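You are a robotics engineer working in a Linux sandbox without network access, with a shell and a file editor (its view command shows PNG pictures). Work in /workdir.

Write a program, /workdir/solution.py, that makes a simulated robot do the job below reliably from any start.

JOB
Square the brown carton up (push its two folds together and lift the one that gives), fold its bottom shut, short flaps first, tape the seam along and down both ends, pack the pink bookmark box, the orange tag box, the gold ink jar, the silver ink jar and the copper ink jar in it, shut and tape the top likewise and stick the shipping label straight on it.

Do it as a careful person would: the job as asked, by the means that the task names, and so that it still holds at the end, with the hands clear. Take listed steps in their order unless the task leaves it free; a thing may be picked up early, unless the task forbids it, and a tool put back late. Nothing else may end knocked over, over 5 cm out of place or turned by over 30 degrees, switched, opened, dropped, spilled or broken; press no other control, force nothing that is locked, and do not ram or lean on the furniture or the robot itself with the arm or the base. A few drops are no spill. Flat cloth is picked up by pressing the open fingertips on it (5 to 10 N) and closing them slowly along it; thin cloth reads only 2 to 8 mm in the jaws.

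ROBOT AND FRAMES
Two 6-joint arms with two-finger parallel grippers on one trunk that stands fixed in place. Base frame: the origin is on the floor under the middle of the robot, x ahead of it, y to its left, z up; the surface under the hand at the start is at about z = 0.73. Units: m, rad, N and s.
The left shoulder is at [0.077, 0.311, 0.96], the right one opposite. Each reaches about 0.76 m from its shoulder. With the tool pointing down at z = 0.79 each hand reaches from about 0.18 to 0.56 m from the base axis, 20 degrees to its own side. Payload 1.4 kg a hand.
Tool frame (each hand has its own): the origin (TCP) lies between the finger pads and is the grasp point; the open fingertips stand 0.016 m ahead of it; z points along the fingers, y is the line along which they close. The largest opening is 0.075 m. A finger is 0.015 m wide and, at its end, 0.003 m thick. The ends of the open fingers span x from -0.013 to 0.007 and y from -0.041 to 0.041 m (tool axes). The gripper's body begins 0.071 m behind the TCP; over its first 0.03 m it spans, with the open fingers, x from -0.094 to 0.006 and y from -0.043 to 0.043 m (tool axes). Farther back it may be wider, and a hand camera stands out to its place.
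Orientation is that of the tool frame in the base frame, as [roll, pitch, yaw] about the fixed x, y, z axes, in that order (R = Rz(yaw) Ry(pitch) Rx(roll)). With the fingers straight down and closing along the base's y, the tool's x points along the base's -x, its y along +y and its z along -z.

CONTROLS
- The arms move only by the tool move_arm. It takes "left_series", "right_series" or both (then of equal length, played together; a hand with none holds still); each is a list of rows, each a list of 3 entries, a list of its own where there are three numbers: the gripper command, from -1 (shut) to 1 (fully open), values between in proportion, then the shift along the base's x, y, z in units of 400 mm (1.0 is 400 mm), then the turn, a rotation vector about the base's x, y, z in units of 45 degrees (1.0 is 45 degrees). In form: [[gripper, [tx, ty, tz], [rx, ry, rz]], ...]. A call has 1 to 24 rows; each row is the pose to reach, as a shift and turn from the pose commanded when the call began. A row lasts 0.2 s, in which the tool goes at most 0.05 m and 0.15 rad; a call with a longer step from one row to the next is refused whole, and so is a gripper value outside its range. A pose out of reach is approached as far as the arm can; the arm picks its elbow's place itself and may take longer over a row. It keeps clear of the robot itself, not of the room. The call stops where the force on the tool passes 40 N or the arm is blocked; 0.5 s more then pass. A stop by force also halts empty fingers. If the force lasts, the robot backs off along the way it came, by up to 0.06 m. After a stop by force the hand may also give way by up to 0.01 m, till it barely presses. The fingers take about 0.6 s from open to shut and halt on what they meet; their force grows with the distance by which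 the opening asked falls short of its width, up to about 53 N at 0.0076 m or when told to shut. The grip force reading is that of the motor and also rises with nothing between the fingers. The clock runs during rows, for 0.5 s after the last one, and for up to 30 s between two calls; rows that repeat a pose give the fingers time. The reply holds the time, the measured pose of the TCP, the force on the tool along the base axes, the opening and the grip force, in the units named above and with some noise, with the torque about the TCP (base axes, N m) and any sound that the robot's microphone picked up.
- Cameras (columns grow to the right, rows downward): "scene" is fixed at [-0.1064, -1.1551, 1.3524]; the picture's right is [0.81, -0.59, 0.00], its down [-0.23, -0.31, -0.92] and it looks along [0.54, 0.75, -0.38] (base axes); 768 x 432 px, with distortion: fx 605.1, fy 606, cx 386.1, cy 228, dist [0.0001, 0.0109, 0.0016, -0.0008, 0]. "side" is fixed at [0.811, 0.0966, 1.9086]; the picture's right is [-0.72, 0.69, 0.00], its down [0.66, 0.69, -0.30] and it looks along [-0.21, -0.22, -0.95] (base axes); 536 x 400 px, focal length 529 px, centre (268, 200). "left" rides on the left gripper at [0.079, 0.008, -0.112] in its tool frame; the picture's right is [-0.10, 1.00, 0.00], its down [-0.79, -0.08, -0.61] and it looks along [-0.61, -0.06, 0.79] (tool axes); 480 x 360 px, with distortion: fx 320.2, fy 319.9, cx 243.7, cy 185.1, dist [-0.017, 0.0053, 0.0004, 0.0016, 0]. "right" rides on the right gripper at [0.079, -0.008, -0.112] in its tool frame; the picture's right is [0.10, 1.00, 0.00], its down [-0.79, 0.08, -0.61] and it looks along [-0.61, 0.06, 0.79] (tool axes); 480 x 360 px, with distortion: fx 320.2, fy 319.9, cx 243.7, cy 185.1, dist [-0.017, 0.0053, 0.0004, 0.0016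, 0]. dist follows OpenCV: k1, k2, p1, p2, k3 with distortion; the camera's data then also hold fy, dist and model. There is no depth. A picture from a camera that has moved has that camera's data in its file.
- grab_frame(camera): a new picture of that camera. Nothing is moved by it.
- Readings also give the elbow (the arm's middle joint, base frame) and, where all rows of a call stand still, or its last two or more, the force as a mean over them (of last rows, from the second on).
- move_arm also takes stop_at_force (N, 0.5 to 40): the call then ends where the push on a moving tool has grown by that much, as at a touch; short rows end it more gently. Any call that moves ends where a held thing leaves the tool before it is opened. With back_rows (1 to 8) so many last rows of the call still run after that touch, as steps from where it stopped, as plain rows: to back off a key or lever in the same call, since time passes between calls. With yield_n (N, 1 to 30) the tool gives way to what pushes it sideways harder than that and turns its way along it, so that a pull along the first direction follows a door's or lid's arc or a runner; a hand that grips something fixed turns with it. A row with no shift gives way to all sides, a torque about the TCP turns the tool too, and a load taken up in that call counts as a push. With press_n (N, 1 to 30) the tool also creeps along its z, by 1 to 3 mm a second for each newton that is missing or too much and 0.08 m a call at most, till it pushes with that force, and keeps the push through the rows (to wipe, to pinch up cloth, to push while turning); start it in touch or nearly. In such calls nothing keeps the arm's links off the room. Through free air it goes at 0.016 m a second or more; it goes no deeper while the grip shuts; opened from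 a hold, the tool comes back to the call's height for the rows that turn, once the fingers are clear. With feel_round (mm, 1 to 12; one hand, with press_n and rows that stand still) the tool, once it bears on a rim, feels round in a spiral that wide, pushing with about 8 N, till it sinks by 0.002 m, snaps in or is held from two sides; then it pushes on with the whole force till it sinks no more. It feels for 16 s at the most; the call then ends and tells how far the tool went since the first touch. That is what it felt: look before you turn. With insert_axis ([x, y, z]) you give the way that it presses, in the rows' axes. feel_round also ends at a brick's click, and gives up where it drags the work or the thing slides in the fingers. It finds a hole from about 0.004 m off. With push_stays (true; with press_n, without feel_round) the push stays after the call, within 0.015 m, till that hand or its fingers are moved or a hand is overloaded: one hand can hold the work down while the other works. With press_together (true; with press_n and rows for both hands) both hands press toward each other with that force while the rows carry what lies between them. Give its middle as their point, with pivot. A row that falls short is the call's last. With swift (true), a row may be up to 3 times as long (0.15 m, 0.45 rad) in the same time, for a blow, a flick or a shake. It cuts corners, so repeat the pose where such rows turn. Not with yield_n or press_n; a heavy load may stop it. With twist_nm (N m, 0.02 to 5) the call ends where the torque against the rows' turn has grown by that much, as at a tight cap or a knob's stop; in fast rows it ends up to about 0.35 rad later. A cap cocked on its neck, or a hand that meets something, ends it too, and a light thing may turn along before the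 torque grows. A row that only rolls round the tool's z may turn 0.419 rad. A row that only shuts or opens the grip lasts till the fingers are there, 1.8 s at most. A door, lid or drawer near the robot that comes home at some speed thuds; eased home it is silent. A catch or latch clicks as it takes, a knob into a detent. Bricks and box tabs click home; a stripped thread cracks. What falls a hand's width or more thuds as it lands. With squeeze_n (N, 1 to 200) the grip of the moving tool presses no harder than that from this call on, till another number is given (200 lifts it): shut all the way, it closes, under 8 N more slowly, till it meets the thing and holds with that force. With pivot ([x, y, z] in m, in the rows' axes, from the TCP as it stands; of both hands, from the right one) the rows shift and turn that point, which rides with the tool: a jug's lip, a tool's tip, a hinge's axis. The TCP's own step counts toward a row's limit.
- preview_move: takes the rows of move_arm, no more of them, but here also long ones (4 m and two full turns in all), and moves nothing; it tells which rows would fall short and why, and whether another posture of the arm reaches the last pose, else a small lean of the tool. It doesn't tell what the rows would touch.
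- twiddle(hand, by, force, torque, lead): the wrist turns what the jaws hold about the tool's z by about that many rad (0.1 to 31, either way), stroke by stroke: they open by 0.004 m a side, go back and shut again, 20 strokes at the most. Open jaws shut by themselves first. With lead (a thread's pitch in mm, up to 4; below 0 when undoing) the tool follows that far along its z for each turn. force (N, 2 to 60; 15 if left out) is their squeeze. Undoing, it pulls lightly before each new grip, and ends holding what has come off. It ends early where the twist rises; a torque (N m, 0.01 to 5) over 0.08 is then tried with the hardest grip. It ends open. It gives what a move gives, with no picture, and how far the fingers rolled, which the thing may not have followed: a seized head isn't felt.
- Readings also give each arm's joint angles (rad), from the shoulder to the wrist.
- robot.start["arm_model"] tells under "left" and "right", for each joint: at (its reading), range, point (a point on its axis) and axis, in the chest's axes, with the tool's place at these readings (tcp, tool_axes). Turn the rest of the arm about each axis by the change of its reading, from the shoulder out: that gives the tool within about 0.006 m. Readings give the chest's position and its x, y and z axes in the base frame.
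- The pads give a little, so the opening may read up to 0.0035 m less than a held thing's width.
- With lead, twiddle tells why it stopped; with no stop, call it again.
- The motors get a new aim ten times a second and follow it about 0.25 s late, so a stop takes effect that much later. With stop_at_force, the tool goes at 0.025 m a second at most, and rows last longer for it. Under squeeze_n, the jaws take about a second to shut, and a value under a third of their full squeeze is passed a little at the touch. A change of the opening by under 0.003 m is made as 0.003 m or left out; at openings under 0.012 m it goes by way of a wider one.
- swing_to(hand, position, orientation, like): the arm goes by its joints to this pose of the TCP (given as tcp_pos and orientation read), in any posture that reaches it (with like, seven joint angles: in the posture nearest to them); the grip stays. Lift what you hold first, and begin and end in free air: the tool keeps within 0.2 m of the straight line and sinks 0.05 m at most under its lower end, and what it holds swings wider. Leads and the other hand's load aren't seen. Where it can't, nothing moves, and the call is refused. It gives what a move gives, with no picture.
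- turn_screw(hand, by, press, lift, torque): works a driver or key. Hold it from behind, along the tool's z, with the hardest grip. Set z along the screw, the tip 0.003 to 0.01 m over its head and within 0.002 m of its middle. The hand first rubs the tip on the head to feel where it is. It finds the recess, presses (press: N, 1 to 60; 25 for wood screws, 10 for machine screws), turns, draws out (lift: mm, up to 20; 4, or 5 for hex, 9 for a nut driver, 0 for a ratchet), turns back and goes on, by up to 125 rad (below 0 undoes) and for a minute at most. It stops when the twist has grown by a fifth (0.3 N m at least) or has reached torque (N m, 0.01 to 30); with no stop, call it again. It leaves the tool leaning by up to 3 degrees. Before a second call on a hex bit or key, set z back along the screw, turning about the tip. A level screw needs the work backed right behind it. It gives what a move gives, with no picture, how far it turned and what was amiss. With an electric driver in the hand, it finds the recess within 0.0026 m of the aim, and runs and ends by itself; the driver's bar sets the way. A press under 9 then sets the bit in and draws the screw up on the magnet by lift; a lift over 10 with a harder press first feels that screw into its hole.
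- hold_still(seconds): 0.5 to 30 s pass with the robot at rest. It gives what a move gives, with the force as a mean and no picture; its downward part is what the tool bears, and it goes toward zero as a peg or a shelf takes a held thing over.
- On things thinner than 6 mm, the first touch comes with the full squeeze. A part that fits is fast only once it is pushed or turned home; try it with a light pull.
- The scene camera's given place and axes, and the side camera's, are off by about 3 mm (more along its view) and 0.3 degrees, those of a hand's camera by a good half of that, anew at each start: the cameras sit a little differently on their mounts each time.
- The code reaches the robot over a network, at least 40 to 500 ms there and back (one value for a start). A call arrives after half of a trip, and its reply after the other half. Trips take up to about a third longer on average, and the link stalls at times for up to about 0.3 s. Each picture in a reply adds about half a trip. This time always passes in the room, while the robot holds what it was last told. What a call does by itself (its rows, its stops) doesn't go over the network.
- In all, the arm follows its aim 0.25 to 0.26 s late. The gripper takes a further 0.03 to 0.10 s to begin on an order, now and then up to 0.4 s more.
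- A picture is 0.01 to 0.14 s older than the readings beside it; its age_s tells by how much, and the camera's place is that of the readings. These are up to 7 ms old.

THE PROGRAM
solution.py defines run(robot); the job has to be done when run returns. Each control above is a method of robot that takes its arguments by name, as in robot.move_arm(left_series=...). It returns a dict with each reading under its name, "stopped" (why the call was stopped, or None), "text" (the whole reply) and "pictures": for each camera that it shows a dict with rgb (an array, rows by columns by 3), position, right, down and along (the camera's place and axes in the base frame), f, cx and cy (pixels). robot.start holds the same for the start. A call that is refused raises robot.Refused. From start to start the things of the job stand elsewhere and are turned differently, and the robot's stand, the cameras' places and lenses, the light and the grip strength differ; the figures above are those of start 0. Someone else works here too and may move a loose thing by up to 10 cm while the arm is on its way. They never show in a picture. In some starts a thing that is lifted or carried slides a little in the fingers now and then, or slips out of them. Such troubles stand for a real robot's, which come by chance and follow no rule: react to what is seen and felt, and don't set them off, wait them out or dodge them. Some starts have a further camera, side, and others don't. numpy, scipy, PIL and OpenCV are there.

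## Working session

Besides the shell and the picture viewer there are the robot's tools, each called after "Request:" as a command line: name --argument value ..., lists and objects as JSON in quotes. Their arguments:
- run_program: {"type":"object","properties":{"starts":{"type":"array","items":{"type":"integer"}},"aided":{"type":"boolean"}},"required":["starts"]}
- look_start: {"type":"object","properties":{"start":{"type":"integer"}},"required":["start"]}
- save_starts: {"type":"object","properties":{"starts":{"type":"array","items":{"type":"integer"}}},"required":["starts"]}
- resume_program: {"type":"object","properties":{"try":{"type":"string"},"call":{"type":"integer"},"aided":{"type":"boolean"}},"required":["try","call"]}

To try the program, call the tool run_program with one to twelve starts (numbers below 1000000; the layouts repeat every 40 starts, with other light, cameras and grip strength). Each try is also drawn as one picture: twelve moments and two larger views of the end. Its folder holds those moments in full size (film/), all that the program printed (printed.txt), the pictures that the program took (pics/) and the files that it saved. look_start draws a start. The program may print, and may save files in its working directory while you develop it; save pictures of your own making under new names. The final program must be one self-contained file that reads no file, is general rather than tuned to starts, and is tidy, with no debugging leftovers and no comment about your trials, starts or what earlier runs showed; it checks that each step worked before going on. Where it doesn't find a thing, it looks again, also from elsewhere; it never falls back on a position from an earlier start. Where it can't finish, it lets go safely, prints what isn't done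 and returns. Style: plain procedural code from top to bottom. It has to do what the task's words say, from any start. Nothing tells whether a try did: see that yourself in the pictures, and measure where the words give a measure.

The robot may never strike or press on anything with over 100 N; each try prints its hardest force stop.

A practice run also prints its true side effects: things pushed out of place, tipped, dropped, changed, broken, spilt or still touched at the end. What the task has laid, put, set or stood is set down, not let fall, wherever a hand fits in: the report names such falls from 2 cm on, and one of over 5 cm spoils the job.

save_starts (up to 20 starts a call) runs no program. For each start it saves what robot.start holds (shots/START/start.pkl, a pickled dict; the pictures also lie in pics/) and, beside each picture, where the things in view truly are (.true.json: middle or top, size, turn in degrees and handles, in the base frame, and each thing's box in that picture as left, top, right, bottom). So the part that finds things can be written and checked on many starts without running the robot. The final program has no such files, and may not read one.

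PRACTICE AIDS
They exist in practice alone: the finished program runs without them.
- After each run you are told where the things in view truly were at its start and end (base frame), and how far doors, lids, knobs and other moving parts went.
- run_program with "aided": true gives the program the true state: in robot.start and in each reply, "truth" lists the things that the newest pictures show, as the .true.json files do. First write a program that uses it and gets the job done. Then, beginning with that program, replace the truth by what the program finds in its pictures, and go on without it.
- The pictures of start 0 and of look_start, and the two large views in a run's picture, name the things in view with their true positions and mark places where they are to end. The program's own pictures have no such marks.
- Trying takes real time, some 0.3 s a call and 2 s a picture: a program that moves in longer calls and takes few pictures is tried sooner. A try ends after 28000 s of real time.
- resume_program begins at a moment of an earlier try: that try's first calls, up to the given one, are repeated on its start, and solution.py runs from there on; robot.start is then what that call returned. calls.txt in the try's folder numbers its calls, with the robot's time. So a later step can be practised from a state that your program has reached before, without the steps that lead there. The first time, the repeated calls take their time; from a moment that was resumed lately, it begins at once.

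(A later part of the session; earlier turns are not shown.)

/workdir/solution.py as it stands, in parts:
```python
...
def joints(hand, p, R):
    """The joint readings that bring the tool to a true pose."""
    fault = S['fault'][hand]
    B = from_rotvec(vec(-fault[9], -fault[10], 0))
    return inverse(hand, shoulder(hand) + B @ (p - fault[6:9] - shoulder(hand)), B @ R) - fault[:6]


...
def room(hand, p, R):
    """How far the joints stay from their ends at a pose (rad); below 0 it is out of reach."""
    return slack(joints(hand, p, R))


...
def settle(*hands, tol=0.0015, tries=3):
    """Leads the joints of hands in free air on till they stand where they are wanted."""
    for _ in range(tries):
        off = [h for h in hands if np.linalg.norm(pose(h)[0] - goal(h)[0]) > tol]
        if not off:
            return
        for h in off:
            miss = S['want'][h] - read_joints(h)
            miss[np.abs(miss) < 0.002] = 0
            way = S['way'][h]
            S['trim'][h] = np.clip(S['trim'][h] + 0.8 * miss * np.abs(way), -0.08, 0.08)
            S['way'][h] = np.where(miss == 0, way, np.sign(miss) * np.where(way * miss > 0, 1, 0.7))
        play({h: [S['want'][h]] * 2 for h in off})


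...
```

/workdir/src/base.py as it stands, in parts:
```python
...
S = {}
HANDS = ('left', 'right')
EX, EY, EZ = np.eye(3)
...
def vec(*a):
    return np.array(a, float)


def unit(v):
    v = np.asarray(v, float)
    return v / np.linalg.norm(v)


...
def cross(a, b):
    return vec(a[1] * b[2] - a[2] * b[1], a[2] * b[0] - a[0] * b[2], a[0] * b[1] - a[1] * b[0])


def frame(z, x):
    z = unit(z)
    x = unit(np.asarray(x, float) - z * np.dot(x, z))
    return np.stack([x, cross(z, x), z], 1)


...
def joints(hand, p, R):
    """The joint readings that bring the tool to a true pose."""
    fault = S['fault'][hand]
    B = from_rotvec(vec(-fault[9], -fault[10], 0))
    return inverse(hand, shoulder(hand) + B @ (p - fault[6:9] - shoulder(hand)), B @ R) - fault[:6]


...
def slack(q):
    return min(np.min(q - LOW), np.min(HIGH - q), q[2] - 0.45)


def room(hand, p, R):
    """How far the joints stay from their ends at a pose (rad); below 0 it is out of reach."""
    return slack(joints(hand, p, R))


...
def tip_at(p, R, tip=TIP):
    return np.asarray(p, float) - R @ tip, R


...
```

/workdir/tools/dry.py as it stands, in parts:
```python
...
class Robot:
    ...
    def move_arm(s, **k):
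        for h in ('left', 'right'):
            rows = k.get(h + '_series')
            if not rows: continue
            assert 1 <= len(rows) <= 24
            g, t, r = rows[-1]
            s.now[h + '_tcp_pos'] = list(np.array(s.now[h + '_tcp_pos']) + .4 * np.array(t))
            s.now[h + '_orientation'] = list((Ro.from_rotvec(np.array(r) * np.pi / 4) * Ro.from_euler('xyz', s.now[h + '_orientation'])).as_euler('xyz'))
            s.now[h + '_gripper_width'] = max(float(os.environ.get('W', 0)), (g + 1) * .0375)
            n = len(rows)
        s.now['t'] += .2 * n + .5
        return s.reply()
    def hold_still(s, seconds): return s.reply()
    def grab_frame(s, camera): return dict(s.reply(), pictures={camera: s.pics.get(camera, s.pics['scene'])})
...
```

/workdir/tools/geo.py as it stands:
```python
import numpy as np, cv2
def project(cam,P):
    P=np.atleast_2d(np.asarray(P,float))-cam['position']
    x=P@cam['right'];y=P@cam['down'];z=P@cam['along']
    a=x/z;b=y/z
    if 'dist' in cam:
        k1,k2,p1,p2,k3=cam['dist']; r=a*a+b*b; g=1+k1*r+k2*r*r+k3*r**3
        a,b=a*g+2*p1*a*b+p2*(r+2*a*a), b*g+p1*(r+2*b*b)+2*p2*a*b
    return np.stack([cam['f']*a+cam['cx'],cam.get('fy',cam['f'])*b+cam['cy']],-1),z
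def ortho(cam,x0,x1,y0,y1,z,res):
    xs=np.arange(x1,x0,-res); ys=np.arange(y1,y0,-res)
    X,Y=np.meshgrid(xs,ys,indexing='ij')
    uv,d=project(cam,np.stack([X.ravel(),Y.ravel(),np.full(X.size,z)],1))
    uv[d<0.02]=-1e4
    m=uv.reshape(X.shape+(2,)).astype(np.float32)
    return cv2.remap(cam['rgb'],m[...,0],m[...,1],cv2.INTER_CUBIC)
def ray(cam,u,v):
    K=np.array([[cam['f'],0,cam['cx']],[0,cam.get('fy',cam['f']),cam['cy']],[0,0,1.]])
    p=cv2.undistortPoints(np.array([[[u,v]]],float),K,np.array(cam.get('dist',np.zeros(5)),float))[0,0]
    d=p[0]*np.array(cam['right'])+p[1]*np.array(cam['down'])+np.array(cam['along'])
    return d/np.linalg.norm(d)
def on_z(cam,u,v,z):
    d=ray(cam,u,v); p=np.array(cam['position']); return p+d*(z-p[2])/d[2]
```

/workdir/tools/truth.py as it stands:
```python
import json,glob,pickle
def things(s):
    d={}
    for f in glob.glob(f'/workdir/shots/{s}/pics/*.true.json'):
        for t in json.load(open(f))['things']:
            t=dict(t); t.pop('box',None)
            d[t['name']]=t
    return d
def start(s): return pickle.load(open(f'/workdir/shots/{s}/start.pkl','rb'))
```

View /workdir/v/a.png

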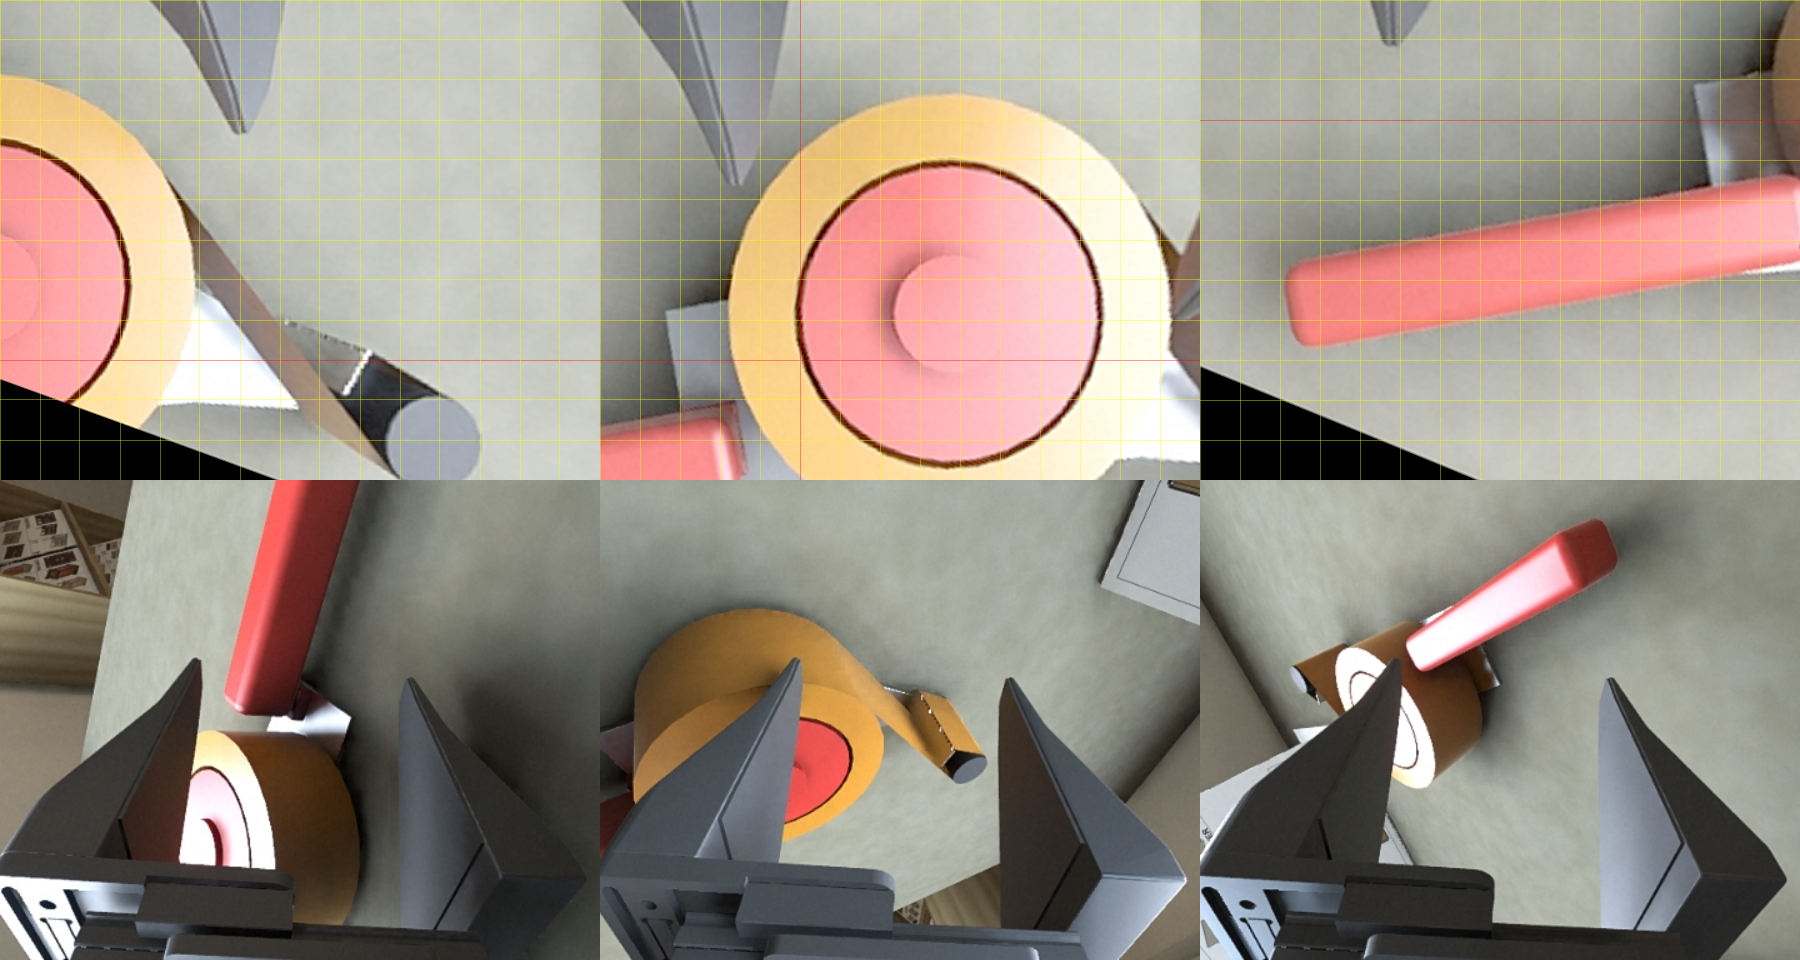

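```bash
cd /workdir; python3 - <<'EOF'
import sys; sys.path.insert(0,'tools')
from truth import *
import numpy as np
for s in range(40):
    t=things(s)
    g=lambda n:('%4d %4d %4d'%(t[n]['centre'][0]*1000,t[n]['centre'][1]*1000,t[n]['yaw'])) if n in t else '       -      '
    j=[t[n]['centre'] for n in t if 'jar' in n]
    o=[n for n in t if not any(k in n for k in ('carton','ink jar','pink b','orange t','label','tray','gun'))]
    print('%2d'%s,'C',g('brown carton'),'|P',g('pink bookmark box'),'|L',g('shipping label'),'|G',g('red tape gun'),'|j %.2f'%max(np.hypot(p[0]-.06,p[1]-.3) for p in j),o or '')
EOF
```

```text
 0 C  503 -152  -91 |P  391  108  -94 |L  650   35  -85 |G        -       |j 0.56 
 1 C  481 -198  -62 |P  393  101  -86 |L  688   34  -76 |G        -       |j 0.56 
 2 C  481  -97  -74 |P  392  152  -89 |L  691   84  -95 |G        -       |j 0.54 
 3 C  407 -175  -95 |P  293  115  -91 |L  568   48  -95 |G        -       |j 0.47 
 4 C  410 -155  -90 |P  335  105  -90 |L  627   40  -90 |G        -       |j 0.51 
 5 C  422 -149  -81 |P  390  114  -92 |L  677   40  -90 |G        -       |j 0.55 
 6 C  389 -191  -59 |P  329   63  -89 |L  602  -19  -83 |G        -       |j 0.53 
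 7 C        -       |P  335  105  -90 |L  627   40  -90 |G        -       |j 0.51 
 8 C  433  -96  -64 |P  385  155  -90 |L  677   90  -90 |G        -       |j 0.53 
 9 C  491 -145  -88 |P  393  133  -88 |L  649   86  -90 |G        -       |j 0.55 
10 C  409 -170  -84 |P  343  115  -91 |L  640   39  -92 |G        -       |j 0.51 
11 C        -       |P  289   49  -93 |L  566   -1 -104 |G        -       |j 0.51 
12 C        -       |P  433  177  -86 |L  707  145 -105 |G        -       |j 0.57 
13 C  386 -185  -96 |P  331   64  -90 |L  622   -8 -106 |G        -       |j 0.53 
14 C  469  -74  -90 |P  387  193  -88 |L  665  121  -66 |G        -       |j 0.52 
15 C  342 -151 -104 |P  283   87  -88 |L  596   38  -91 |G        -       |j 0.47 
16 C  479 -110  -77 |P  437  147  -88 |L  744   92  -87 |G        -       |j 0.58 
17 C        -       |P  278    7  -90 |L  586  -64  -92 |G        -       |j 0.52 
18 C  403 -201 -104 |P  338   50  -92 |L  653   -8  -93 |G        -       |j 0.54 
19 C  460 -105  -90 |P  385  155  -90 |L  677   90  -90 |G        -       |j 0.53 
20 C  397  -85 -102 |P  341  164  -91 |L  600   93 -100 |G        -       |j 0.49 
21 C  479 -189  -91 |P  395   85  -83 |L  669   48  -97 |G        -       |j 0.57 
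22 C  439 -134  -79 |P  345  162  -94 |L  617   84  -90 |G        -       |j 0.49 
23 C  373 -184  -91 |P  278   48  -91 |L  557  -15  -83 |G        -       |j 0.50 
24 C        -       |P  435  105  -90 |L  747   30  -69 |G        -       |j 0.60 
25 C  446 -140 -101 |P  385  162  -98 |L  674   84  -84 |G        -       |j 0.53 
26 C  417  -93    5 |P  340  206  -92 |L  637  125  -70 |G        -       |j 0.47 
27 C        -       |P  380  106  -89 |L  678   43  -90 |G        -       |j 0.55 
28 C  381 -248  -86 |P  286    7  -90 |L  560  -53  -98 |G        -       |j 0.53 
29 C        -       |P  337  -15  -87 |L  652  -69  -77 |G        -       |j 0.58 
30 C  510  -94  -72 |P  393  149  -90 |L  663  102 -105 |G        -       |j 0.54 
31 C  518 -175  -83 |P  485  105  -90 |L  753   50 -109 |G        -       |j 0.64 
32 C  399 -207 -106 |P  292   47  -85 |L  602  -18  -92 |G        -       |j 0.50 
33 C  377  -44 -100 |P  330  194  -90 |L  655  155 -115 |G        -       |j 0.47 
34 C        -       |P  285    5  -90 |L  580  -73  -83 |G        -       |j 0.53 
35 C  415 -155  -82 |P  392   80  -85 |L  672   33  -72 |G        -       |j 0.57 
36 C  510 -155  -90 |P  435  105  -90 |L  727   40  -90 |G        -       |j 0.60 
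37 C  460 -155  -90 |P  385  105  -90 |L  677   40  -90 |G        -       |j 0.55 
38 C  510 -155  -90 |P  435  105  -90 |L  727   40  -90 |G        -       |j 0.60 
39 C        -       |P  385  105  -90 |L  677   40  -90 |G        -       |j 0.55 
```

```bash
cd /workdir; cat > tools/k1.py <<'EOF'
exec(open('tools/t.py').read())
S['fault']={h:np.zeros(11) for h in HANDS}
def az(a): return vec(np.cos(np.radians(a)),np.sin(np.radians(a)),0)
ROLLER=vec(.104,-.051,0)
def gunpose(p,s,al,ga):
    a,g=np.radians([al,ga])
    G=np.stack([-EZ*np.cos(a)+s*np.sin(a),s*np.cos(a)+EZ*np.sin(a),cross(s,EZ)],1)
    R=G@frame(vec(np.sin(g),0,-np.cos(g)),vec(-np.cos(g),0,-np.sin(g)))
    return tip_at(p+G@(vec(-.078,-.025,-.012)-ROLLER),R)
def path(c,psi,top,ga):
    s=az(psi); o=vec(*c,top)
    return [gunpose(o+s*d+EZ*z,s,al,ga) for d,z,al in [(.14,-.06,5),(.1255,0,10),(.1135,.02,15),(0,.012,45),(-.1135,.012,55),(-.135,-.06,58),(-.135,-.06,25)]]
def lefts(c,psi,top):
    s=az(psi); n=cross(s,EZ); o=vec(*c,top)
    best=-9
    for fw in (0,15,30):
      for x in (s,-s):
        z=unit(n*np.sin(.9)-EZ*np.cos(.9)+s*np.tan(np.radians(fw)))
        best=max(best,min(room('left',*tip_at(o-.03*s+n*d,frame(z,x))) for d in (.02,-.06)))
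    return best
if __name__=='__main__':
  for ga in (15,30,45):
    print('gamma',ga)
    for c in [(.36,-.25),(.42,-.25),(.48,-.25),(.36,-.15),(.42,-.15),(.48,-.15),(.54,-.15),(.42,-.05),(.48,-.05)]:
        print(c,' '.join('%d:%5.2f/%5.2f'%(psi,min(room('right',*g) for top in (.906,.838) for g in path(c,psi,top,ga)),min(lefts(c,psi,t) for t in (.906,.838))) for psi in (-15,-30,-45,-60,-75,-90)))
EOF
python3 tools/k1.py
```

```text
gamma 15
(0.36, -0.25) -15:-0.56/ 0.96 -30:-1.58/ 0.97 -45:-0.87/ 0.69 -60:-0.85/-0.38 -75:-0.99/-0.99 -90:-0.98/-1.11
(0.42, -0.25) -15:-0.20/ 0.85 -30:-2.15/ 0.67 -45:-1.11/-0.00 -60:-0.74/-0.82 -75:-0.86/-0.84 -90:-1.00/-1.61
(0.48, -0.25) -15:-0.45/ 0.50 -30:-1.74/ 0.13 -45:-0.78/-0.60 -60:-0.69/-1.04 -75:-0.79/-1.31 -90:-0.91/-2.16
(0.36, -0.15) -15:-2.19/ 0.88 -30:-0.84/ 0.86 -45:-0.81/ 0.66 -60:-0.94/ 0.37 -75:-1.05/-0.68 -90:-1.01/-0.73
(0.42, -0.15) -15:-2.42/ 1.05 -30:-0.97/ 0.80 -45:-0.71/ 0.63 -60:-0.83/-0.48 -75:-0.96/-0.56 -90:-1.01/-1.17
(0.48, -0.15) -15:-1.32/ 0.99 -30:-0.72/ 0.76 -45:-0.66/-0.29 -60:-0.78/-0.88 -75:-0.89/-0.99 -90:-1.03/-1.71
(0.54, -0.15) -15:-0.56/ 0.69 -30:-0.49/ 0.15 -45:-0.66/-0.76 -60:-0.79/-0.89 -75:-0.90/-1.54 -90:-1.00/-2.31
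(0.42, -0.05) -15:-0.78/ 0.85 -30:-0.66/ 0.67 -45:-0.78/ 0.56 -60:-0.89/-0.31 -75:-1.04/-0.53 -90:-1.07/-0.99
(0.48, -0.05) -15:-0.55/ 0.84 -30:-0.63/ 0.65 -45:-0.77/ 0.16 -60:-0.88/-0.66 -75:-0.98/-0.80 -90:-1.06/-1.40
gamma 30
(0.36, -0.25) -15:-0.72/ 0.96 -30:-0.47/ 0.97 -45:-1.07/ 0.69 -60:-1.00/-0.38 -75:-0.84/-0.99 -90:-0.89/-1.11
(0.42, -0.25) -15:-0.15/ 0.85 -30:-1.12/ 0.67 -45:-0.66/-0.00 -60:-0.92/-0.82 -75:-1.05/-0.84 -90:-0.95/-1.61
(0.48, -0.25) -15:-0.48/ 0.50 -30:-2.08/ 0.13 -45:-0.56/-0.60 -60:-0.80/-1.04 -75:-1.01/-1.31 -90:-1.08/-2.16
(0.36, -0.15) -15:-0.90/ 0.88 -30:-0.84/ 0.86 -45:-1.06/ 0.66 -60:-0.91/ 0.37 -75:-1.00/-0.68 -90:-1.08/-0.73
(0.42, -0.15) -15:-1.59/ 1.05 -30:-0.61/ 0.80 -45:-0.86/ 0.63 -60:-1.08/-0.48 -75:-0.95/-0.56 -90:-1.05/-1.17
(0.48, -0.15) -15:-1.95/ 0.99 -30:-0.50/ 0.76 -45:-0.74/-0.29 -60:-0.95/-0.88 -75:-0.99/-0.99 -90:-1.05/-1.71
(0.54, -0.15) -15:-0.61/ 0.69 -30:-0.43/ 0.15 -45:-0.66/-0.76 -60:-0.85/-0.89 -75:-1.06/-1.54 -90:-1.08/-2.31
(0.42, -0.05) -15:-0.51/ 0.85 -30:-0.75/ 0.67 -45:-0.96/ 0.56 -60:-0.98/-0.31 -75:-1.07/-0.53 -90:-1.10/-0.99
(0.48, -0.05) -15:-0.41/ 0.84 -30:-0.65/ 0.65 -45:-0.85/ 0.16 -60:-1.05/-0.66 -75:-1.07/-0.80 -90:-1.12/-1.40
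gamma 45
(0.36, -0.25) -15:-0.72/ 0.96 -30:-0.68/ 0.97 -45:-1.00/ 0.69 -60:-0.91/-0.38 -75:-0.82/-0.99 -90:-0.82/-1.11
(0.42, -0.25) -15:-0.52/ 0.85 -30:-0.94/ 0.67 -45:-1.02/-0.00 -60:-1.03/-0.82 -75:-1.01/-0.84 -90:-0.84/-1.61
(0.48, -0.25) -15:-0.89/ 0.50 -30:-0.36/ 0.13 -45:-0.67/-0.60 -60:-1.01/-1.04 -75:-0.93/-1.31 -90:-0.95/-2.16
(0.36, -0.15) -15:-0.82/ 0.88 -30:-1.02/ 0.86 -45:-0.85/ 0.66 -60:-0.94/ 0.37 -75:-0.90/-0.68 -90:-1.06/-0.73
(0.42, -0.15) -15:-0.70/ 1.05 -30:-0.95/ 0.80 -45:-1.05/ 0.63 -60:-0.92/-0.48 -75:-0.85/-0.56 -90:-1.05/-1.17
(0.48, -0.15) -15:-0.35/ 0.99 -30:-0.56/ 0.76 -45:-0.87/-0.29 -60:-1.04/-0.88 -75:-1.06/-0.99 -90:-1.08/-1.71
(0.54, -0.15) -15:-0.81/ 0.69 -30:-0.46/ 0.15 -45:-0.75/-0.76 -60:-1.03/-0.89 -75:-0.94/-1.54 -90:-1.11/-2.31
(0.42, -0.05) -15:-0.58/ 0.85 -30:-0.89/ 0.67 -45:-1.00/ 0.56 -60:-1.04/-0.31 -75:-1.08/-0.53 -90:-1.70/-0.99
(0.48, -0.05) -15:-0.43/ 0.84 -30:-0.74/ 0.65 -45:-1.02/ 0.16 -60:-0.92/-0.66 -75:-1.04/-0.80 -90:-1.86/-1.40
```

```bash
cd /workdir; cat > tools/k2.py <<'EOF'
exec(open('tools/k1.py').read().split("if __name__")[0])
def gunpose(p,s,al,ga,sg):
    a,g=np.radians([al,ga])
    G=np.stack([-EZ*np.cos(a)+s*np.sin(a),s*np.cos(a)+EZ*np.sin(a),cross(s,EZ)],1)
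    R=G@frame(vec(np.sin(g),0,-np.cos(g)),sg*vec(np.cos(g),0,np.sin(g)))
    return tip_at(p+G@(vec(-.078,-.025,-.012)-ROLLER),R)
def path(c,psi,top,ga,sg):
    s=az(psi); o=vec(*c,top)
    return [gunpose(o+s*d+EZ*z,s,al,ga,sg) for d,z,al in [(.14,-.06,5),(.1255,0,10),(.1135,.02,15),(0,.012,45),(-.1135,.012,55),(-.135,-.06,58),(-.135,-.06,25)]]
if __name__=='__main__':
  for sg in (1,-1):
    for ga in (0,15,30,45,60):
        res=[]
        for cx in (.34,.38,.42,.46,.5,.54):
          for cy in (-.3,-.22,-.14,-.06):
            for psi in range(-180,180,15):
                Q=np.array([joints('right',*g) for top in (.906,.838) for g in path((cx,cy),psi,top,ga,sg)])
                res.append((round(min(slack(q) for q in Q),2),cx,cy,psi))
        res.sort(reverse=True); print(sg,ga,[tuple(float(x) for x in r) for r in res[:6]], sum(r[0]>.1 for r in res))
EOF
python3 tools/k2.py
```

```text
1 0 [(0.41, 0.54, -0.06, -75.0), (0.4, 0.54, -0.14, -75.0), (0.39, 0.54, -0.06, -60.0), (0.35, 0.5, -0.06, -60.0), (0.34, 0.54, -0.22, -90.0), (0.34, 0.5, -0.06, -75.0)] 42
1 15 [(0.63, 0.54, -0.06, -60.0), (0.6, 0.54, -0.14, -60.0), (0.6, 0.5, -0.14, -60.0), (0.58, 0.54, -0.22, -75.0), (0.55, 0.5, -0.06, -60.0), (0.55, 0.42, -0.06, -45.0)] 90
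1 30 [(0.62, 0.46, -0.06, -30.0), (0.58, 0.54, -0.3, -60.0), (0.58, 0.5, -0.14, -45.0), (0.56, 0.54, -0.22, -60.0), (0.56, 0.5, -0.3, -60.0), (0.54, 0.5, -0.06, -45.0)] 83
1 45 [(0.41, 0.46, -0.22, -45.0), (0.41, 0.42, -0.06, -30.0), (0.4, 0.5, -0.22, -60.0), (0.4, 0.46, -0.14, -45.0), (0.4, 0.42, -0.14, -30.0), (0.39, 0.46, -0.06, -45.0)] 40
1 60 [(0.11, 0.38, -0.14, -30.0), (0.08, 0.42, -0.22, -45.0), (0.07, 0.42, -0.3, -60.0), (0.05, 0.38, -0.22, -30.0), (0.05, 0.34, -0.06, -15.0), (0.04, 0.38, -0.06, -30.0)] 1
-1 0 [(-0.98, 0.34, -0.3, -30.0), (-1.0, 0.54, -0.06, 0.0), (-1.0, 0.54, -0.06, -15.0), (-1.0, 0.54, -0.06, -30.0), (-1.0, 0.54, -0.06, -45.0), (-1.0, 0.54, -0.06, -60.0)] 0
-1 15 [(-0.03, 0.38, -0.14, 0.0), (-0.06, 0.34, -0.06, 15.0), (-0.15, 0.42, -0.14, 0.0), (-0.32, 0.38, -0.06, 15.0), (-0.37, 0.38, -0.22, -15.0), (-0.42, 0.54, -0.06, -15.0)] 0
-1 30 [(-0.17, 0.34, -0.06, 15.0), (-0.24, 0.38, -0.14, 0.0), (-0.34, 0.54, -0.22, -30.0), (-0.34, 0.38, -0.06, 15.0), (-0.36, 0.5, -0.06, -15.0), (-0.4, 0.54, -0.3, -45.0)] 0
-1 45 [(-0.3, 0.42, -0.06, 0.0), (-0.31, 0.46, -0.14, -15.0), (-0.32, 0.5, -0.22, -30.0), (-0.42, 0.54, -0.3, -45.0), (-0.43, 0.5, -0.06, -15.0), (-0.43, 0.42, -0.22, -15.0)] 0
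-1 60 [(-0.42, 0.38, -0.22, -15.0), (-0.44, 0.38, -0.3, -30.0), (-0.44, 0.34, -0.14, 0.0), (-0.49, 0.38, -0.14, 0.0), (-0.56, 0.38, -0.22, 15.0), (-0.56, 0.38, -0.3, 0.0)] 0
```

```bash
cd /workdir; mkdir -p old; cp src/base.py old/base1.py; cat > src/base.py <<'EOF'
import numpy as np
import cv2
from scipy.ndimage import map_coordinates
from scipy.optimize import least_squares
from scipy.spatial.transform import Rotation

S = {}
HANDS = ('left', 'right')
OTHER = {'left': 'right', 'right': 'left'}
EX, EY, EZ = np.eye(3)
TABLE = 0.73
LOW = np.array([-2.58, -1.535, 0.035, -1.535, -1.535, -2.059])
HIGH = np.array([2.58, 2.059, 3.05, 1.535, 1.535, 2.059])
DRAG = np.radians([0.42, 1.0, 1.0, 1.0, 1.1, 0.85])
STIFF = np.array([80.0, 80.0, 80.0, 10.0, 10.0, 10.0])
TIP = np.array([0.001, 0.0, 0.016])
TIP_CORNERS = np.array([[x, y, 0.016] for x in (-0.004, 0.007) for y in (-0.002, 0.002)])


class Trouble(Exception):
    pass


# ---------------------------------------------------------------- geometry

def vec(*a):
    return np.array(a, float)


def unit(v):
    v = np.asarray(v, float)
    return v / np.linalg.norm(v)


def heading(deg):
    return vec(np.cos(np.radians(deg)), np.sin(np.radians(deg)), 0)


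def bearing(v):
    return np.degrees(np.arctan2(v[1], v[0]))


def wrap(deg, period=360):
    return (deg + period / 2) % period - period / 2


def from_rotvec(v):
    a = np.sqrt(v[0] * v[0] + v[1] * v[1] + v[2] * v[2])
    if a < 1e-12:
        return np.eye(3)
    K = np.array([[0, -v[2], v[1]], [v[2], 0, -v[0]], [-v[1], v[0], 0]]) / a
    return np.eye(3) + np.sin(a) * K + (1 - np.cos(a)) * K @ K


def rot(axis, deg):
    return from_rotvec(unit(axis) * np.radians(deg))


def turns(axis, a):
    """Rotations about base axis number axis, for an array of angles."""
    M, i, j = np.zeros(np.shape(a) + (3, 3)), (axis + 1) % 3, (axis + 2) % 3
    M[..., axis, axis] = 1
    M[..., i, i] = M[..., j, j] = np.cos(a)
    M[..., j, i], M[..., i, j] = np.sin(a), -np.sin(a)
    return M


def rotvec(R):
    return Rotation.from_matrix(R).as_rotvec()


def cross(a, b):
    return vec(a[1] * b[2] - a[2] * b[1], a[2] * b[0] - a[0] * b[2], a[0] * b[1] - a[1] * b[0])


def frame(z, x):
    z = unit(z)
    x = unit(np.asarray(x, float) - z * np.dot(x, z))
    return np.stack([x, cross(z, x), z], 1)


def between(a, b, t):
    return a[0] + (b[0] - a[0]) * t, from_rotvec(rotvec(b[1] @ a[1].T) * t) @ a[1]


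def shifted(a, by):
    return a[0] + by, a[1]


def tip_at(p, R, tip=TIP):
    return np.asarray(p, float) - R @ tip, R


def touching(p, R, into):
    """The tool pose whose shut fingertips just meet a surface at p, pressing along into."""
    lead = ((TIP_CORNERS - TIP) @ (into @ R)[..., None]).max(-2)
    return p - lead * into - R @ TIP, R


# ---------------------------------------------------------------- the arms' model

def shoulder(hand):
    return vec(0.06, 0.3 if hand == 'left' else -0.3, 0.96)


def links(hand, q):
    """Elbow, wrist and tool pose of the nominal arm at these joint angles."""
    turn, upper, lower = turns(2, q[..., 0]), q[..., 1, None], q[..., 1, None] + q[..., 2, None] - 0.2402
    ahead = turn[..., 0]
    elbow = shoulder(hand) + (0.02 + 0.264 * np.sin(upper)) * ahead + 0.264 * np.cos(upper) * EZ
    wrist = elbow + 0.2522 * (np.sin(lower) * ahead + np.cos(lower) * EZ)
    link = turn @ turns(1, q[..., 1] + q[..., 2] + q[..., 3] - np.pi / 2)
    R = (link @ turns(2, q[..., 4]) @ turns(0, q[..., 5]))[..., ::-1] * vec(-1, 1, 1)
    return elbow, wrist, wrist + 0.074 * link[..., 0] + 0.1663 * R[..., 2] + 0.044 * R[..., 0], R


def forward(hand, q):
    return links(hand, q)[2:]


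def inverse(hand, p, R):
    """The joint angles of the nominal arm for a tool pose; the elbow comes out beyond straight where it is too far."""
    x, z = R[..., 0], R[..., 2]
    w = p - 0.1663 * z - 0.044 * x - shoulder(hand)
    q1 = np.arctan2(w[..., 1], w[..., 0])
    turn = turns(2, q1)
    q5 = np.arcsin(np.clip((z * turn[..., 1]).sum(-1), -1, 1))
    pitch = (np.arctan2(-z[..., 2], (z * turn[..., 0]).sum(-1)) + 2) % (2 * np.pi) - 2
    link = turn @ turns(1, pitch) @ turns(2, q5)
    q6 = np.arctan2((x * link[..., 1]).sum(-1), -(x * link[..., 2]).sum(-1))
    r, h = np.hypot(w[..., 0], w[..., 1]) - 0.02 - 0.074 * np.cos(pitch), w[..., 2] + 0.074 * np.sin(pitch)
    c = (r * r + h * h - 0.264 ** 2 - 0.2522 ** 2) / (2 * 0.264 * 0.2522)
    bend = np.where(c < 1, np.arccos(np.clip(c, -1, 1)), 1 - c)
    q2 = np.arctan2(r, h) - np.arctan2(0.2522 * np.sin(bend), 0.264 + 0.2522 * np.cos(bend))
    q3 = bend + 0.2402
    return np.stack([q1, q2, q3, pitch - (q2 + q3 - np.pi / 2), q5, q6], -1)


def true_pose(hand, q, fault=None):
    """Where the tool really is at these joint readings, given the arm's joint offsets and the shift and tilt of its base."""
    fault = S['fault'][hand] if fault is None else fault
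    p, R = forward(hand, q + fault[:6])
    B = from_rotvec(vec(fault[9], fault[10], 0))
    return shoulder(hand) + (p - shoulder(hand)) @ B.T + fault[6:9], B @ R


def joints(hand, p, R):
    """The joint readings that bring the tool to a true pose."""
    fault = S['fault'][hand]
    B = from_rotvec(vec(-fault[9], -fault[10], 0))
    return inverse(hand, shoulder(hand) + (p - fault[6:9] - shoulder(hand)) @ B.T, B @ R) - fault[:6]


def strain(hand, q, force, point):
    """How far the soft joints must be led for a point of the tool to push with this force."""
    p, R = forward(hand, q + np.vstack([np.zeros(6), np.eye(6) * 1e-4]))
    tips = p + R @ point
    return (tips[1:] - tips[0]) @ force / 1e-4 / STIFF


def slack(q):
    """How far the joints stay from their ends (rad); below 0 they are out of range."""
    return np.minimum(np.minimum(q - LOW, HIGH - q).min(-1), q[..., 2] - 0.45)


def room(hand, p, R):
    return slack(joints(hand, p, R))


def read_pose(hand, reply=None):
    r = reply or S['last']
    return vec(*r[hand + '_tcp_pos']), Rotation.from_euler('xyz', r[hand + '_orientation']).as_matrix()


def read_joints(hand):
    return inverse(hand, *read_pose(hand))


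def pose(hand):
    return true_pose(hand, read_joints(hand))


def goal(hand):
    return true_pose(hand, S['want'][hand])


def tip(hand):
    p, R = pose(hand)
    return p + R @ S['point'][hand]


def width(hand):
    return S['last'][hand + '_gripper_width']


# ---------------------------------------------------------------- moving

def begin(robot):
    S.update(robot=robot, last=robot.start, things={})
    for key in ('aim', 'want'):
        S[key] = {h: read_joints(h) for h in HANDS}
    for key, n in (('fault', 11), ('way', 6), ('trim', 6), ('push', 3), ('load', 4), ('held', (0, 4))):
        S[key] = {h: np.zeros(n) for h in HANDS}
    S['grip'] = {h: 1.0 for h in HANDS}
    S['point'] = {h: TIP for h in HANDS}


def steps(a, b, step, turn):
    return max(1, int(np.ceil(max(np.linalg.norm(b[0] - a[0]) / step, np.linalg.norm(rotvec(b[1] @ a[1].T)) / turn))))


def play(plan, **options):
    """Runs equally long lists of (joint angles, push) for one hand or both, leading each joint by its friction and load."""
    aims = {}
    for h, path in plan.items():
        if min(slack(q) for q, _ in path) < 0.02:
            raise Trouble('a pose is out of the %s arm\'s reach' % h)
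    for h, path in plan.items():
        aims[h] = [forward(h, S['aim'][h])]
        for q, push in path:
            S['way'][h] = np.clip(S['way'][h] + (q - S['want'][h]) / 0.005, -1, 1)
            S['trim'][h] = S['trim'][h] * np.exp(-np.abs(q - S['want'][h]).max() / 0.6)
            lead = DRAG * S['way'][h] + S['trim'][h]
            lead += strain(h, q, push, S['point'][h]) + strain(h, q, S['load'][h][3] * EZ, S['load'][h][:3])
            aims[h].append(forward(h, np.clip(q + lead, np.maximum(LOW + 0.01, vec(-9, -9, 0.3, -9, -9, -9)), HIGH - 0.01)))
            S['want'][h], S['push'][h] = q, push
    rows = []
    for i in range(len(path)):
        n = max(steps(a[i], a[i + 1], 0.049, 0.147) for a in aims.values())
        rows += [{h: between(a[i], a[i + 1], (k + 1) / n) for h, a in aims.items()} for k in range(n)]
    for i in range(0, len(rows), 24):
        series = {}
        for h in plan:
            p0, R0 = forward(h, S['aim'][h])
            series[h + '_series'] = [[float(S['grip'][h]), ((row[h][0] - p0) / 0.4).tolist(), (rotvec(row[h][1] @ R0.T) / (np.pi / 4)).tolist()]
                                     for row in rows[i:i + 24]]
            S['aim'][h] = inverse(h, *rows[i:i + 24][-1][h])
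        reply = S['last'] = S['robot'].move_arm(**series, **options)
        trace(reply, plan)
        if reply['stopped'] or 'out of reach' in reply['text']:
            for h in plan:
                S['aim'][h], S['want'][h] = read_joints(h), read_joints(h)
                for key in ('way', 'trim', 'push'):
                    S[key][h] = S[key][h] * 0
            return False
    return True


def move(step=0.03, turn=0.12, rest=1, options=None, **ways):
    """Moves one hand or both along straight lines through lists of (place, axes) or (place, axes, push); two lists go together."""
    count, plan = max(len(w) for w in ways.values()), {h: [] for h in ways}
    for h, way in ways.items():
        way = [goal(h) + (S['push'][h],)] + list(way) + [way[-1]] * (count - len(way))
        for i in range(count):
            way[i + 1] = (tuple(way[i + 1]) + way[i][2:])[:3]
        ways[h] = way
    for i in range(count):
        n = max(max(steps(w[i], w[i + 1], step, turn), int(np.ceil(np.linalg.norm(w[i + 1][2] - w[i][2]) / 2))) for w in ways.values())
        for h, w in ways.items():
            plan[h] += [(joints(h, *between(w[i], w[i + 1], t)), w[i][2] + (w[i + 1][2] - w[i][2]) * t) for t in np.arange(1, n + 1) / n]
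    return play({h: path + path[-1:] * rest for h, path in plan.items()}, **(options or {}))


def go(hand, *poses, **kw):
    return move(**{hand: poses}, **kw)


def push(**forces):
    return move(**{h: [goal(h) + (f,)] for h, f in forces.items()})


def stay(*hands, rows=2, **options):
    return play({h: [(S['want'][h], S['push'][h])] * rows for h in hands}, **options)


def settle(*hands, tol=0.0015, tries=3):
    """Leads the joints of hands in free air on till they stand where they are wanted."""
    for _ in range(tries):
        off = [h for h in hands if np.linalg.norm(tip(h) - goal(h)[0] - goal(h)[1] @ S['point'][h]) > tol]
        if not off:
            return
        for h in off:
            miss = S['want'][h] - read_joints(h)
            miss[np.abs(miss) < 0.002] = 0
            way = S['way'][h]
            S['trim'][h] = np.clip(S['trim'][h] + 0.8 * miss * np.abs(way), -0.12, 0.12)
            S['way'][h] = np.where(miss == 0, way, np.sign(miss) * np.where(way * miss > 0, 1, 0.7))
        stay(*off)


def grip(hand, opening, rows=3, **options):
    S['grip'][hand] = np.clip(opening / 0.0375 - 1, -1, 1)
    stay(hand, rows=rows, **options)
    return width(hand)


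# ---------------------------------------------------------------- planning

def box(middle, axes, half):
    return np.asarray(middle, float), axes, np.asarray(half, float)


def obstacles(*but):
    """The table and the known things as boxes, without those named."""
    table = box([0.7, 0, TABLE - 0.2], np.eye(3), [0.55, 2, 0.2])
    return [table] + [b for name, boxes in S['things'].items() if name not in but for b in boxes]


def hand_shape(hand, opening=None):
    """Balls that cover a hand and what it holds: tool x, y, z, radius and the gap that each should keep."""
    half = ((S['grip'][hand] + 1) * 0.0375 if opening is None else opening) / 2
    balls = []
    for d in (0.015, 0.03, 0.045, 0.06, 0.073, 0.085):
        thick = 0.002 + 0.176 * d + 0.18 * max(0, d - 0.025)
        balls += [[x, y, 0.016 - d, 0, 0.13 * d] for x in (0.007, 0.002 - 0.45 * d, -0.004 - 0.9 * d) for y in (-half - thick, half + thick)]
    balls += [[x, y, -0.086, 0.016, 0.012] for x in (-0.08, -0.056, -0.032, -0.008) for y in (-0.03, 0, 0.03)]
    balls += [[0.079, 0, -0.115, 0.02, 0.012], [0.05, 0, -0.125, 0.01, 0.012], [0.02, 0, -0.13, 0.012, 0.012]]
    balls += [[-0.044, 0, z, 0.036, 0.015] for z in (-0.125, -0.166, -0.2)]
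    return np.vstack([balls, np.c_[S['held'][hand], np.full(len(S['held'][hand]), 0.012)]])


def arm_balls(hand, q, shape):
    """The middles of the balls of a hand and its arm at joint readings q, with their radii and gaps."""
    p, R = true_pose(hand, q)
    elbow, wrist = links(hand, q + S['fault'][hand][:6])[:2]
    arm = np.stack([wrist + (elbow - wrist) * t for t in (0, 0.25, 0.5, 0.75, 1)], -2)
    middles = np.concatenate([p[..., None, :] + shape[:, :3] @ R.swapaxes(-1, -2), arm], -2)
    return middles, np.r_[shape[:, 3], [0.045] * 5], np.r_[shape[:, 4], [0.02] * 5]


def gaps(middles, boxes):
    """The distance of points from the nearest box; below 0 inside."""
    flat, best = middles.reshape(-1, 3).astype(np.float32), np.inf
    for middle, axes, half in boxes:
        d = np.abs(flat @ axes.astype(np.float32) - (middle @ axes).astype(np.float32)) - half.astype(np.float32)
        outside = np.maximum(d, 0)
        best = np.minimum(best, np.sqrt(np.einsum('ij,ij->i', outside, outside)) + np.minimum(np.maximum(np.maximum(d[:, 0], d[:, 1]), d[:, 2]), 0))
    return best.reshape(middles.shape[:-1])


def apart(middles, hand, q):
    """The distance of points from an arm that stands at q."""
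    others, radii, _ = arm_balls(hand, q, hand_shape(hand))
    keep = np.r_[np.arange(0, 36, 7), np.arange(36, len(radii))]
    d = np.sqrt(np.maximum((middles ** 2).sum(-1)[..., None] - 2 * middles @ others[keep].T + (others[keep] ** 2).sum(-1), 0))
    return (d - np.maximum(radii[keep], 0.012)).min(-1)


def tool_axes():
    """Orientations of the tool all over the lower half of the sphere."""
    if 'axes' not in S:
        S['axes'] = np.array([rot(heading(az + 90), -tilt) @ frame(-EZ, heading(spin))
                              for tilt in range(0, 91, 10) for az in np.linspace(0, 360, int(24 * np.sin(np.radians(tilt))) + 1, endpoint=False)
                              for spin in range(0, 360, 20)])
    return S['axes']


def pose_costs(hand, p, R, boxes, other=None, opening=None, soft=()):
    """What speaks against each of many tool poses: joints near their ends, boxes and the other arm too near.
    The fingers' ends may touch the soft boxes."""
    q = joints(hand, p, R)
    free = slack(q)
    cost, ok = np.full(len(q), np.inf), free > 0.08
    if ok.any():
        middles, radii, gap = arm_balls(hand, q[ok], hand_shape(hand, opening))
        d = gaps(middles, boxes)
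        if len(soft):
            d[:, 12:] = np.minimum(d[:, 12:], gaps(middles[:, 12:], soft))
        if other is not None:
            d = np.minimum(d, apart(middles, OTHER[hand], other) - 0.01)
        clear = ((d - radii) / gap).min(-1)
        cost[ok] = (np.maximum(0.45 - free[ok], 0) / 0.25) ** 2 + (np.maximum(1.3 - clear, 0) / 0.6) ** 2
    return cost


def plan_touch(hand, stages, other=None):
    """Finds tool poses that lead the shut fingertips through stages, turning as little as may be.
    A stage holds: at, into, boxes and perhaps soft (boxes), turn (which the tool should follow), dislike (a cost of axes)."""
    axes, layers = tool_axes(), []
    for i, stage in enumerate(stages):
        p, R = touching(stage['at'], axes, stage['into'])
        cost = pose_costs(hand, p, R, stage['boxes'], None if other is None else other[i], 0, stage.get('soft', ()))
        cost = cost + (stage['dislike'](axes) if 'dislike' in stage else 0)
        keep = np.argsort(cost)[:500]
        keep = keep[cost[keep] < 60]
        if not len(keep):
            raise Trouble('the %s hand cannot get at a place' % hand)
        total, came = cost[keep], None
        if layers:
            before, sofar, _ = layers[-1]
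            turned = stage.get('turn', np.eye(3)) @ before[1]
            swing = np.arccos(np.clip((R[keep].reshape(-1, 9) @ turned.reshape(-1, 9).T - 1) / 2, -1, 1))
            options = sofar + (swing / 0.5) ** 2 + 0.6 * swing + 100 * (swing > 0.9)
            came, total = options.argmin(1), total + options.min(1)
        layers.append(((p[keep], R[keep]), total, came))
    k, poses = layers[-1][1].argmin(), []
    cost = layers[-1][1][k]
    for (p, R), _, came in layers[::-1]:
        poses.insert(0, (p[k], R[k]))
        k = k if came is None else came[k]
    return poses, cost


def joint_line(corners, step):
    path = [corners[0][None]]
    for a, b in zip(corners, corners[1:]):
        n = int(np.abs(b - a).max() / step) + 1
        path.append(a + (b - a) * np.arange(1, n + 1)[:, None] / n)
    return np.vstack(path)


def travel(hand, target, boxes=None):
    """Takes a hand by its joints to a pose, on a way that keeps clear of the boxes and of the other arm."""
    boxes, shape = obstacles() if boxes is None else boxes, hand_shape(hand)
    shape = np.vstack([shape, np.r_[TIP, 0.008, 0]])

    def clearance(q):
        middles, radii, _ = arm_balls(hand, q, shape)
        return (np.minimum(gaps(middles, boxes), apart(middles, OTHER[hand], S['want'][OTHER[hand]]) - 0.01) - radii).min(-1)

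    q0, q1 = S['want'][hand], joints(hand, *target)
    ends = clearance(np.array([q0, q1]))
    ways, chance = [[q0, q1]], np.random.default_rng(0)
    for k in range(300):
        lift = [vec(0, -chance.uniform(0, 0.25 + k / 300), 0, 0, 0, 0) + chance.normal(0, 0.04 + k / 900, 6) for _ in range(2)]
        t = chance.uniform(0, 0.4, 2) * (k % 2)
        ways.append([q0, q0 + (q1 - q0) * t[0] + lift[0], q1 + (q0 - q1) * t[1] + lift[1], q1])
    best = -np.inf, None
    for way in sorted(ways, key=lambda w: np.abs(np.diff(w, axis=0)).max(1).sum()):
        q = joint_line(way, 0.05)
        if slack(q).min() < min(0.08, slack(q0), slack(q1)):
            continue
        need = np.minimum(0.03, np.minimum(ends[0] - 0.003 + 0.06 * np.abs(q - q0).max(1), ends[1] - 0.003 + 0.06 * np.abs(q - q1).max(1)))
        best = max(best, ((clearance(q) - need).min(), way), key=lambda b: b[0])
        if best[0] >= 0:
            break
    log('travel', hand, round(best[0], 3), ends.round(3))
    if best[0] < -0.02:
        raise Trouble('the %s arm finds no free way' % hand)
    return play({hand: [(q, np.zeros(3)) for q in joint_line(best[1], 0.1)[1:]] + [(q1, np.zeros(3))]})


EOF
cat > src/dbg.py <<'EOF'
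import pickle
REC = open('rec.pkl', 'wb')
LOG = open('log.txt', 'w')
np.set_printoptions(precision=4, suppress=True, linewidth=200, legacy='1.25')


def log(*a):
    print(*a, file=LOG, flush=True)


def slim(r):
    return {k: v for k, v in r.items() if k != 'pictures'}


def dump(*a):
    pickle.dump(a, REC)
    REC.flush()


def mine():
    return {k: v for k, v in S.items() if k not in ('robot', 'last', 'axes', 'n', 'cache')}


def trace(r, plan):
    S['n'] = S.get('n', 0) + 1
    dump('move', S['n'], slim(r), mine(), list(plan))
    for h in plan:
        g, G = goal(h)
        log('  #%d %s' % (S['n'], h[0]), (tip(h) * 1000).round(0), 'e', ((tip(h) - g - G @ S['point'][h]) * 1000).round(0), 'F', np.round(r[h + '_wrist_force']), 'w%.0f' % (1000 * r[h + '_gripper_width']), (r['stopped'] or '')[:70])
    for line in r['text'].split('\n'):
        if not line.startswith(('t:', 'stop', 'left_', 'right_', 'chest', 'left joints', 'right joints')) and line:
            log('     !', line)


def snap(*cams):
    for cam in cams:
        S['n'] = S.get('n', 0) + 1
        r = S['robot'].grab_frame(camera=cam)
        dump('snap', S['n'], cam, r['pictures'][cam], slim(S['last']), r.get('truth'), {h: np.copy(S['fault'][h]) for h in HANDS})
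        if r.get('truth'):
            S['last']['truth'] = r['truth']
    return r['pictures'][cam]


def truth():
    t = S['last'].get('truth') or []
    t = t['things'] if isinstance(t, dict) else t
    return {x['name']: x for x in t}


def state(tag=''):
    t = truth()
    log('   >', '#%d' % S['n'], tag, '; '.join('%s %s' % (n[13:].replace(' flap', '').replace('bottom', 'b').replace('top', 't'), x['now']) for n, x in sorted(t.items()) if 'now' in x and abs(x['now']) > 0.5), [(x['centre'], x['yaw'], x['tilt']) for n, x in t.items() if n == 'brown carton'])


def wait(t):
    S['n'] = S.get('n', 0) + 1
    S['last'] = S['robot'].hold_still(seconds=t)


def mark(name):
    wait(0.5)
    dump('move', S['n'], slim(S['last']), mine(), [])
    log('MARK', name, S['n'])


def resume(robot, run, n):
    begin(robot)
    f = open('/workdir/runs/%s/rec.pkl' % run, 'rb')
    while True:
        try:
            r = pickle.load(f)
        except EOFError:
            break
        if r[0] == 'move' and r[1] <= n:
            S.update(r[3])
    S['n'] = n
    log('resumed', run, n, robot.start.get('t'))

EOF
python3 - <<'EOF'
import time
exec(open('old/base1.py').read()); f0,i0=forward,inverse
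exec(open('src/base.py').read())
r=np.random.default_rng(1)
Q=r.uniform([-1,-.5,.6,-1.3,-1.3,-2],[1,1,2.5,1.3,1.3,2],(200,6))
p,R=forward('left',Q)
print(max(abs(f0('left',q)[0]-a).max()+abs(f0('left',q)[1]-b).max() for q,a,b in zip(Q,p,R)), np.sort(abs(inverse('left',p,R)-Q).max(1))[[0,150,190]], len(tool_axes()))
EOF
```

```text
5.551115123125783e-16 [1.11022302e-16 9.99200722e-16 2.22044605e-15] 2790
```

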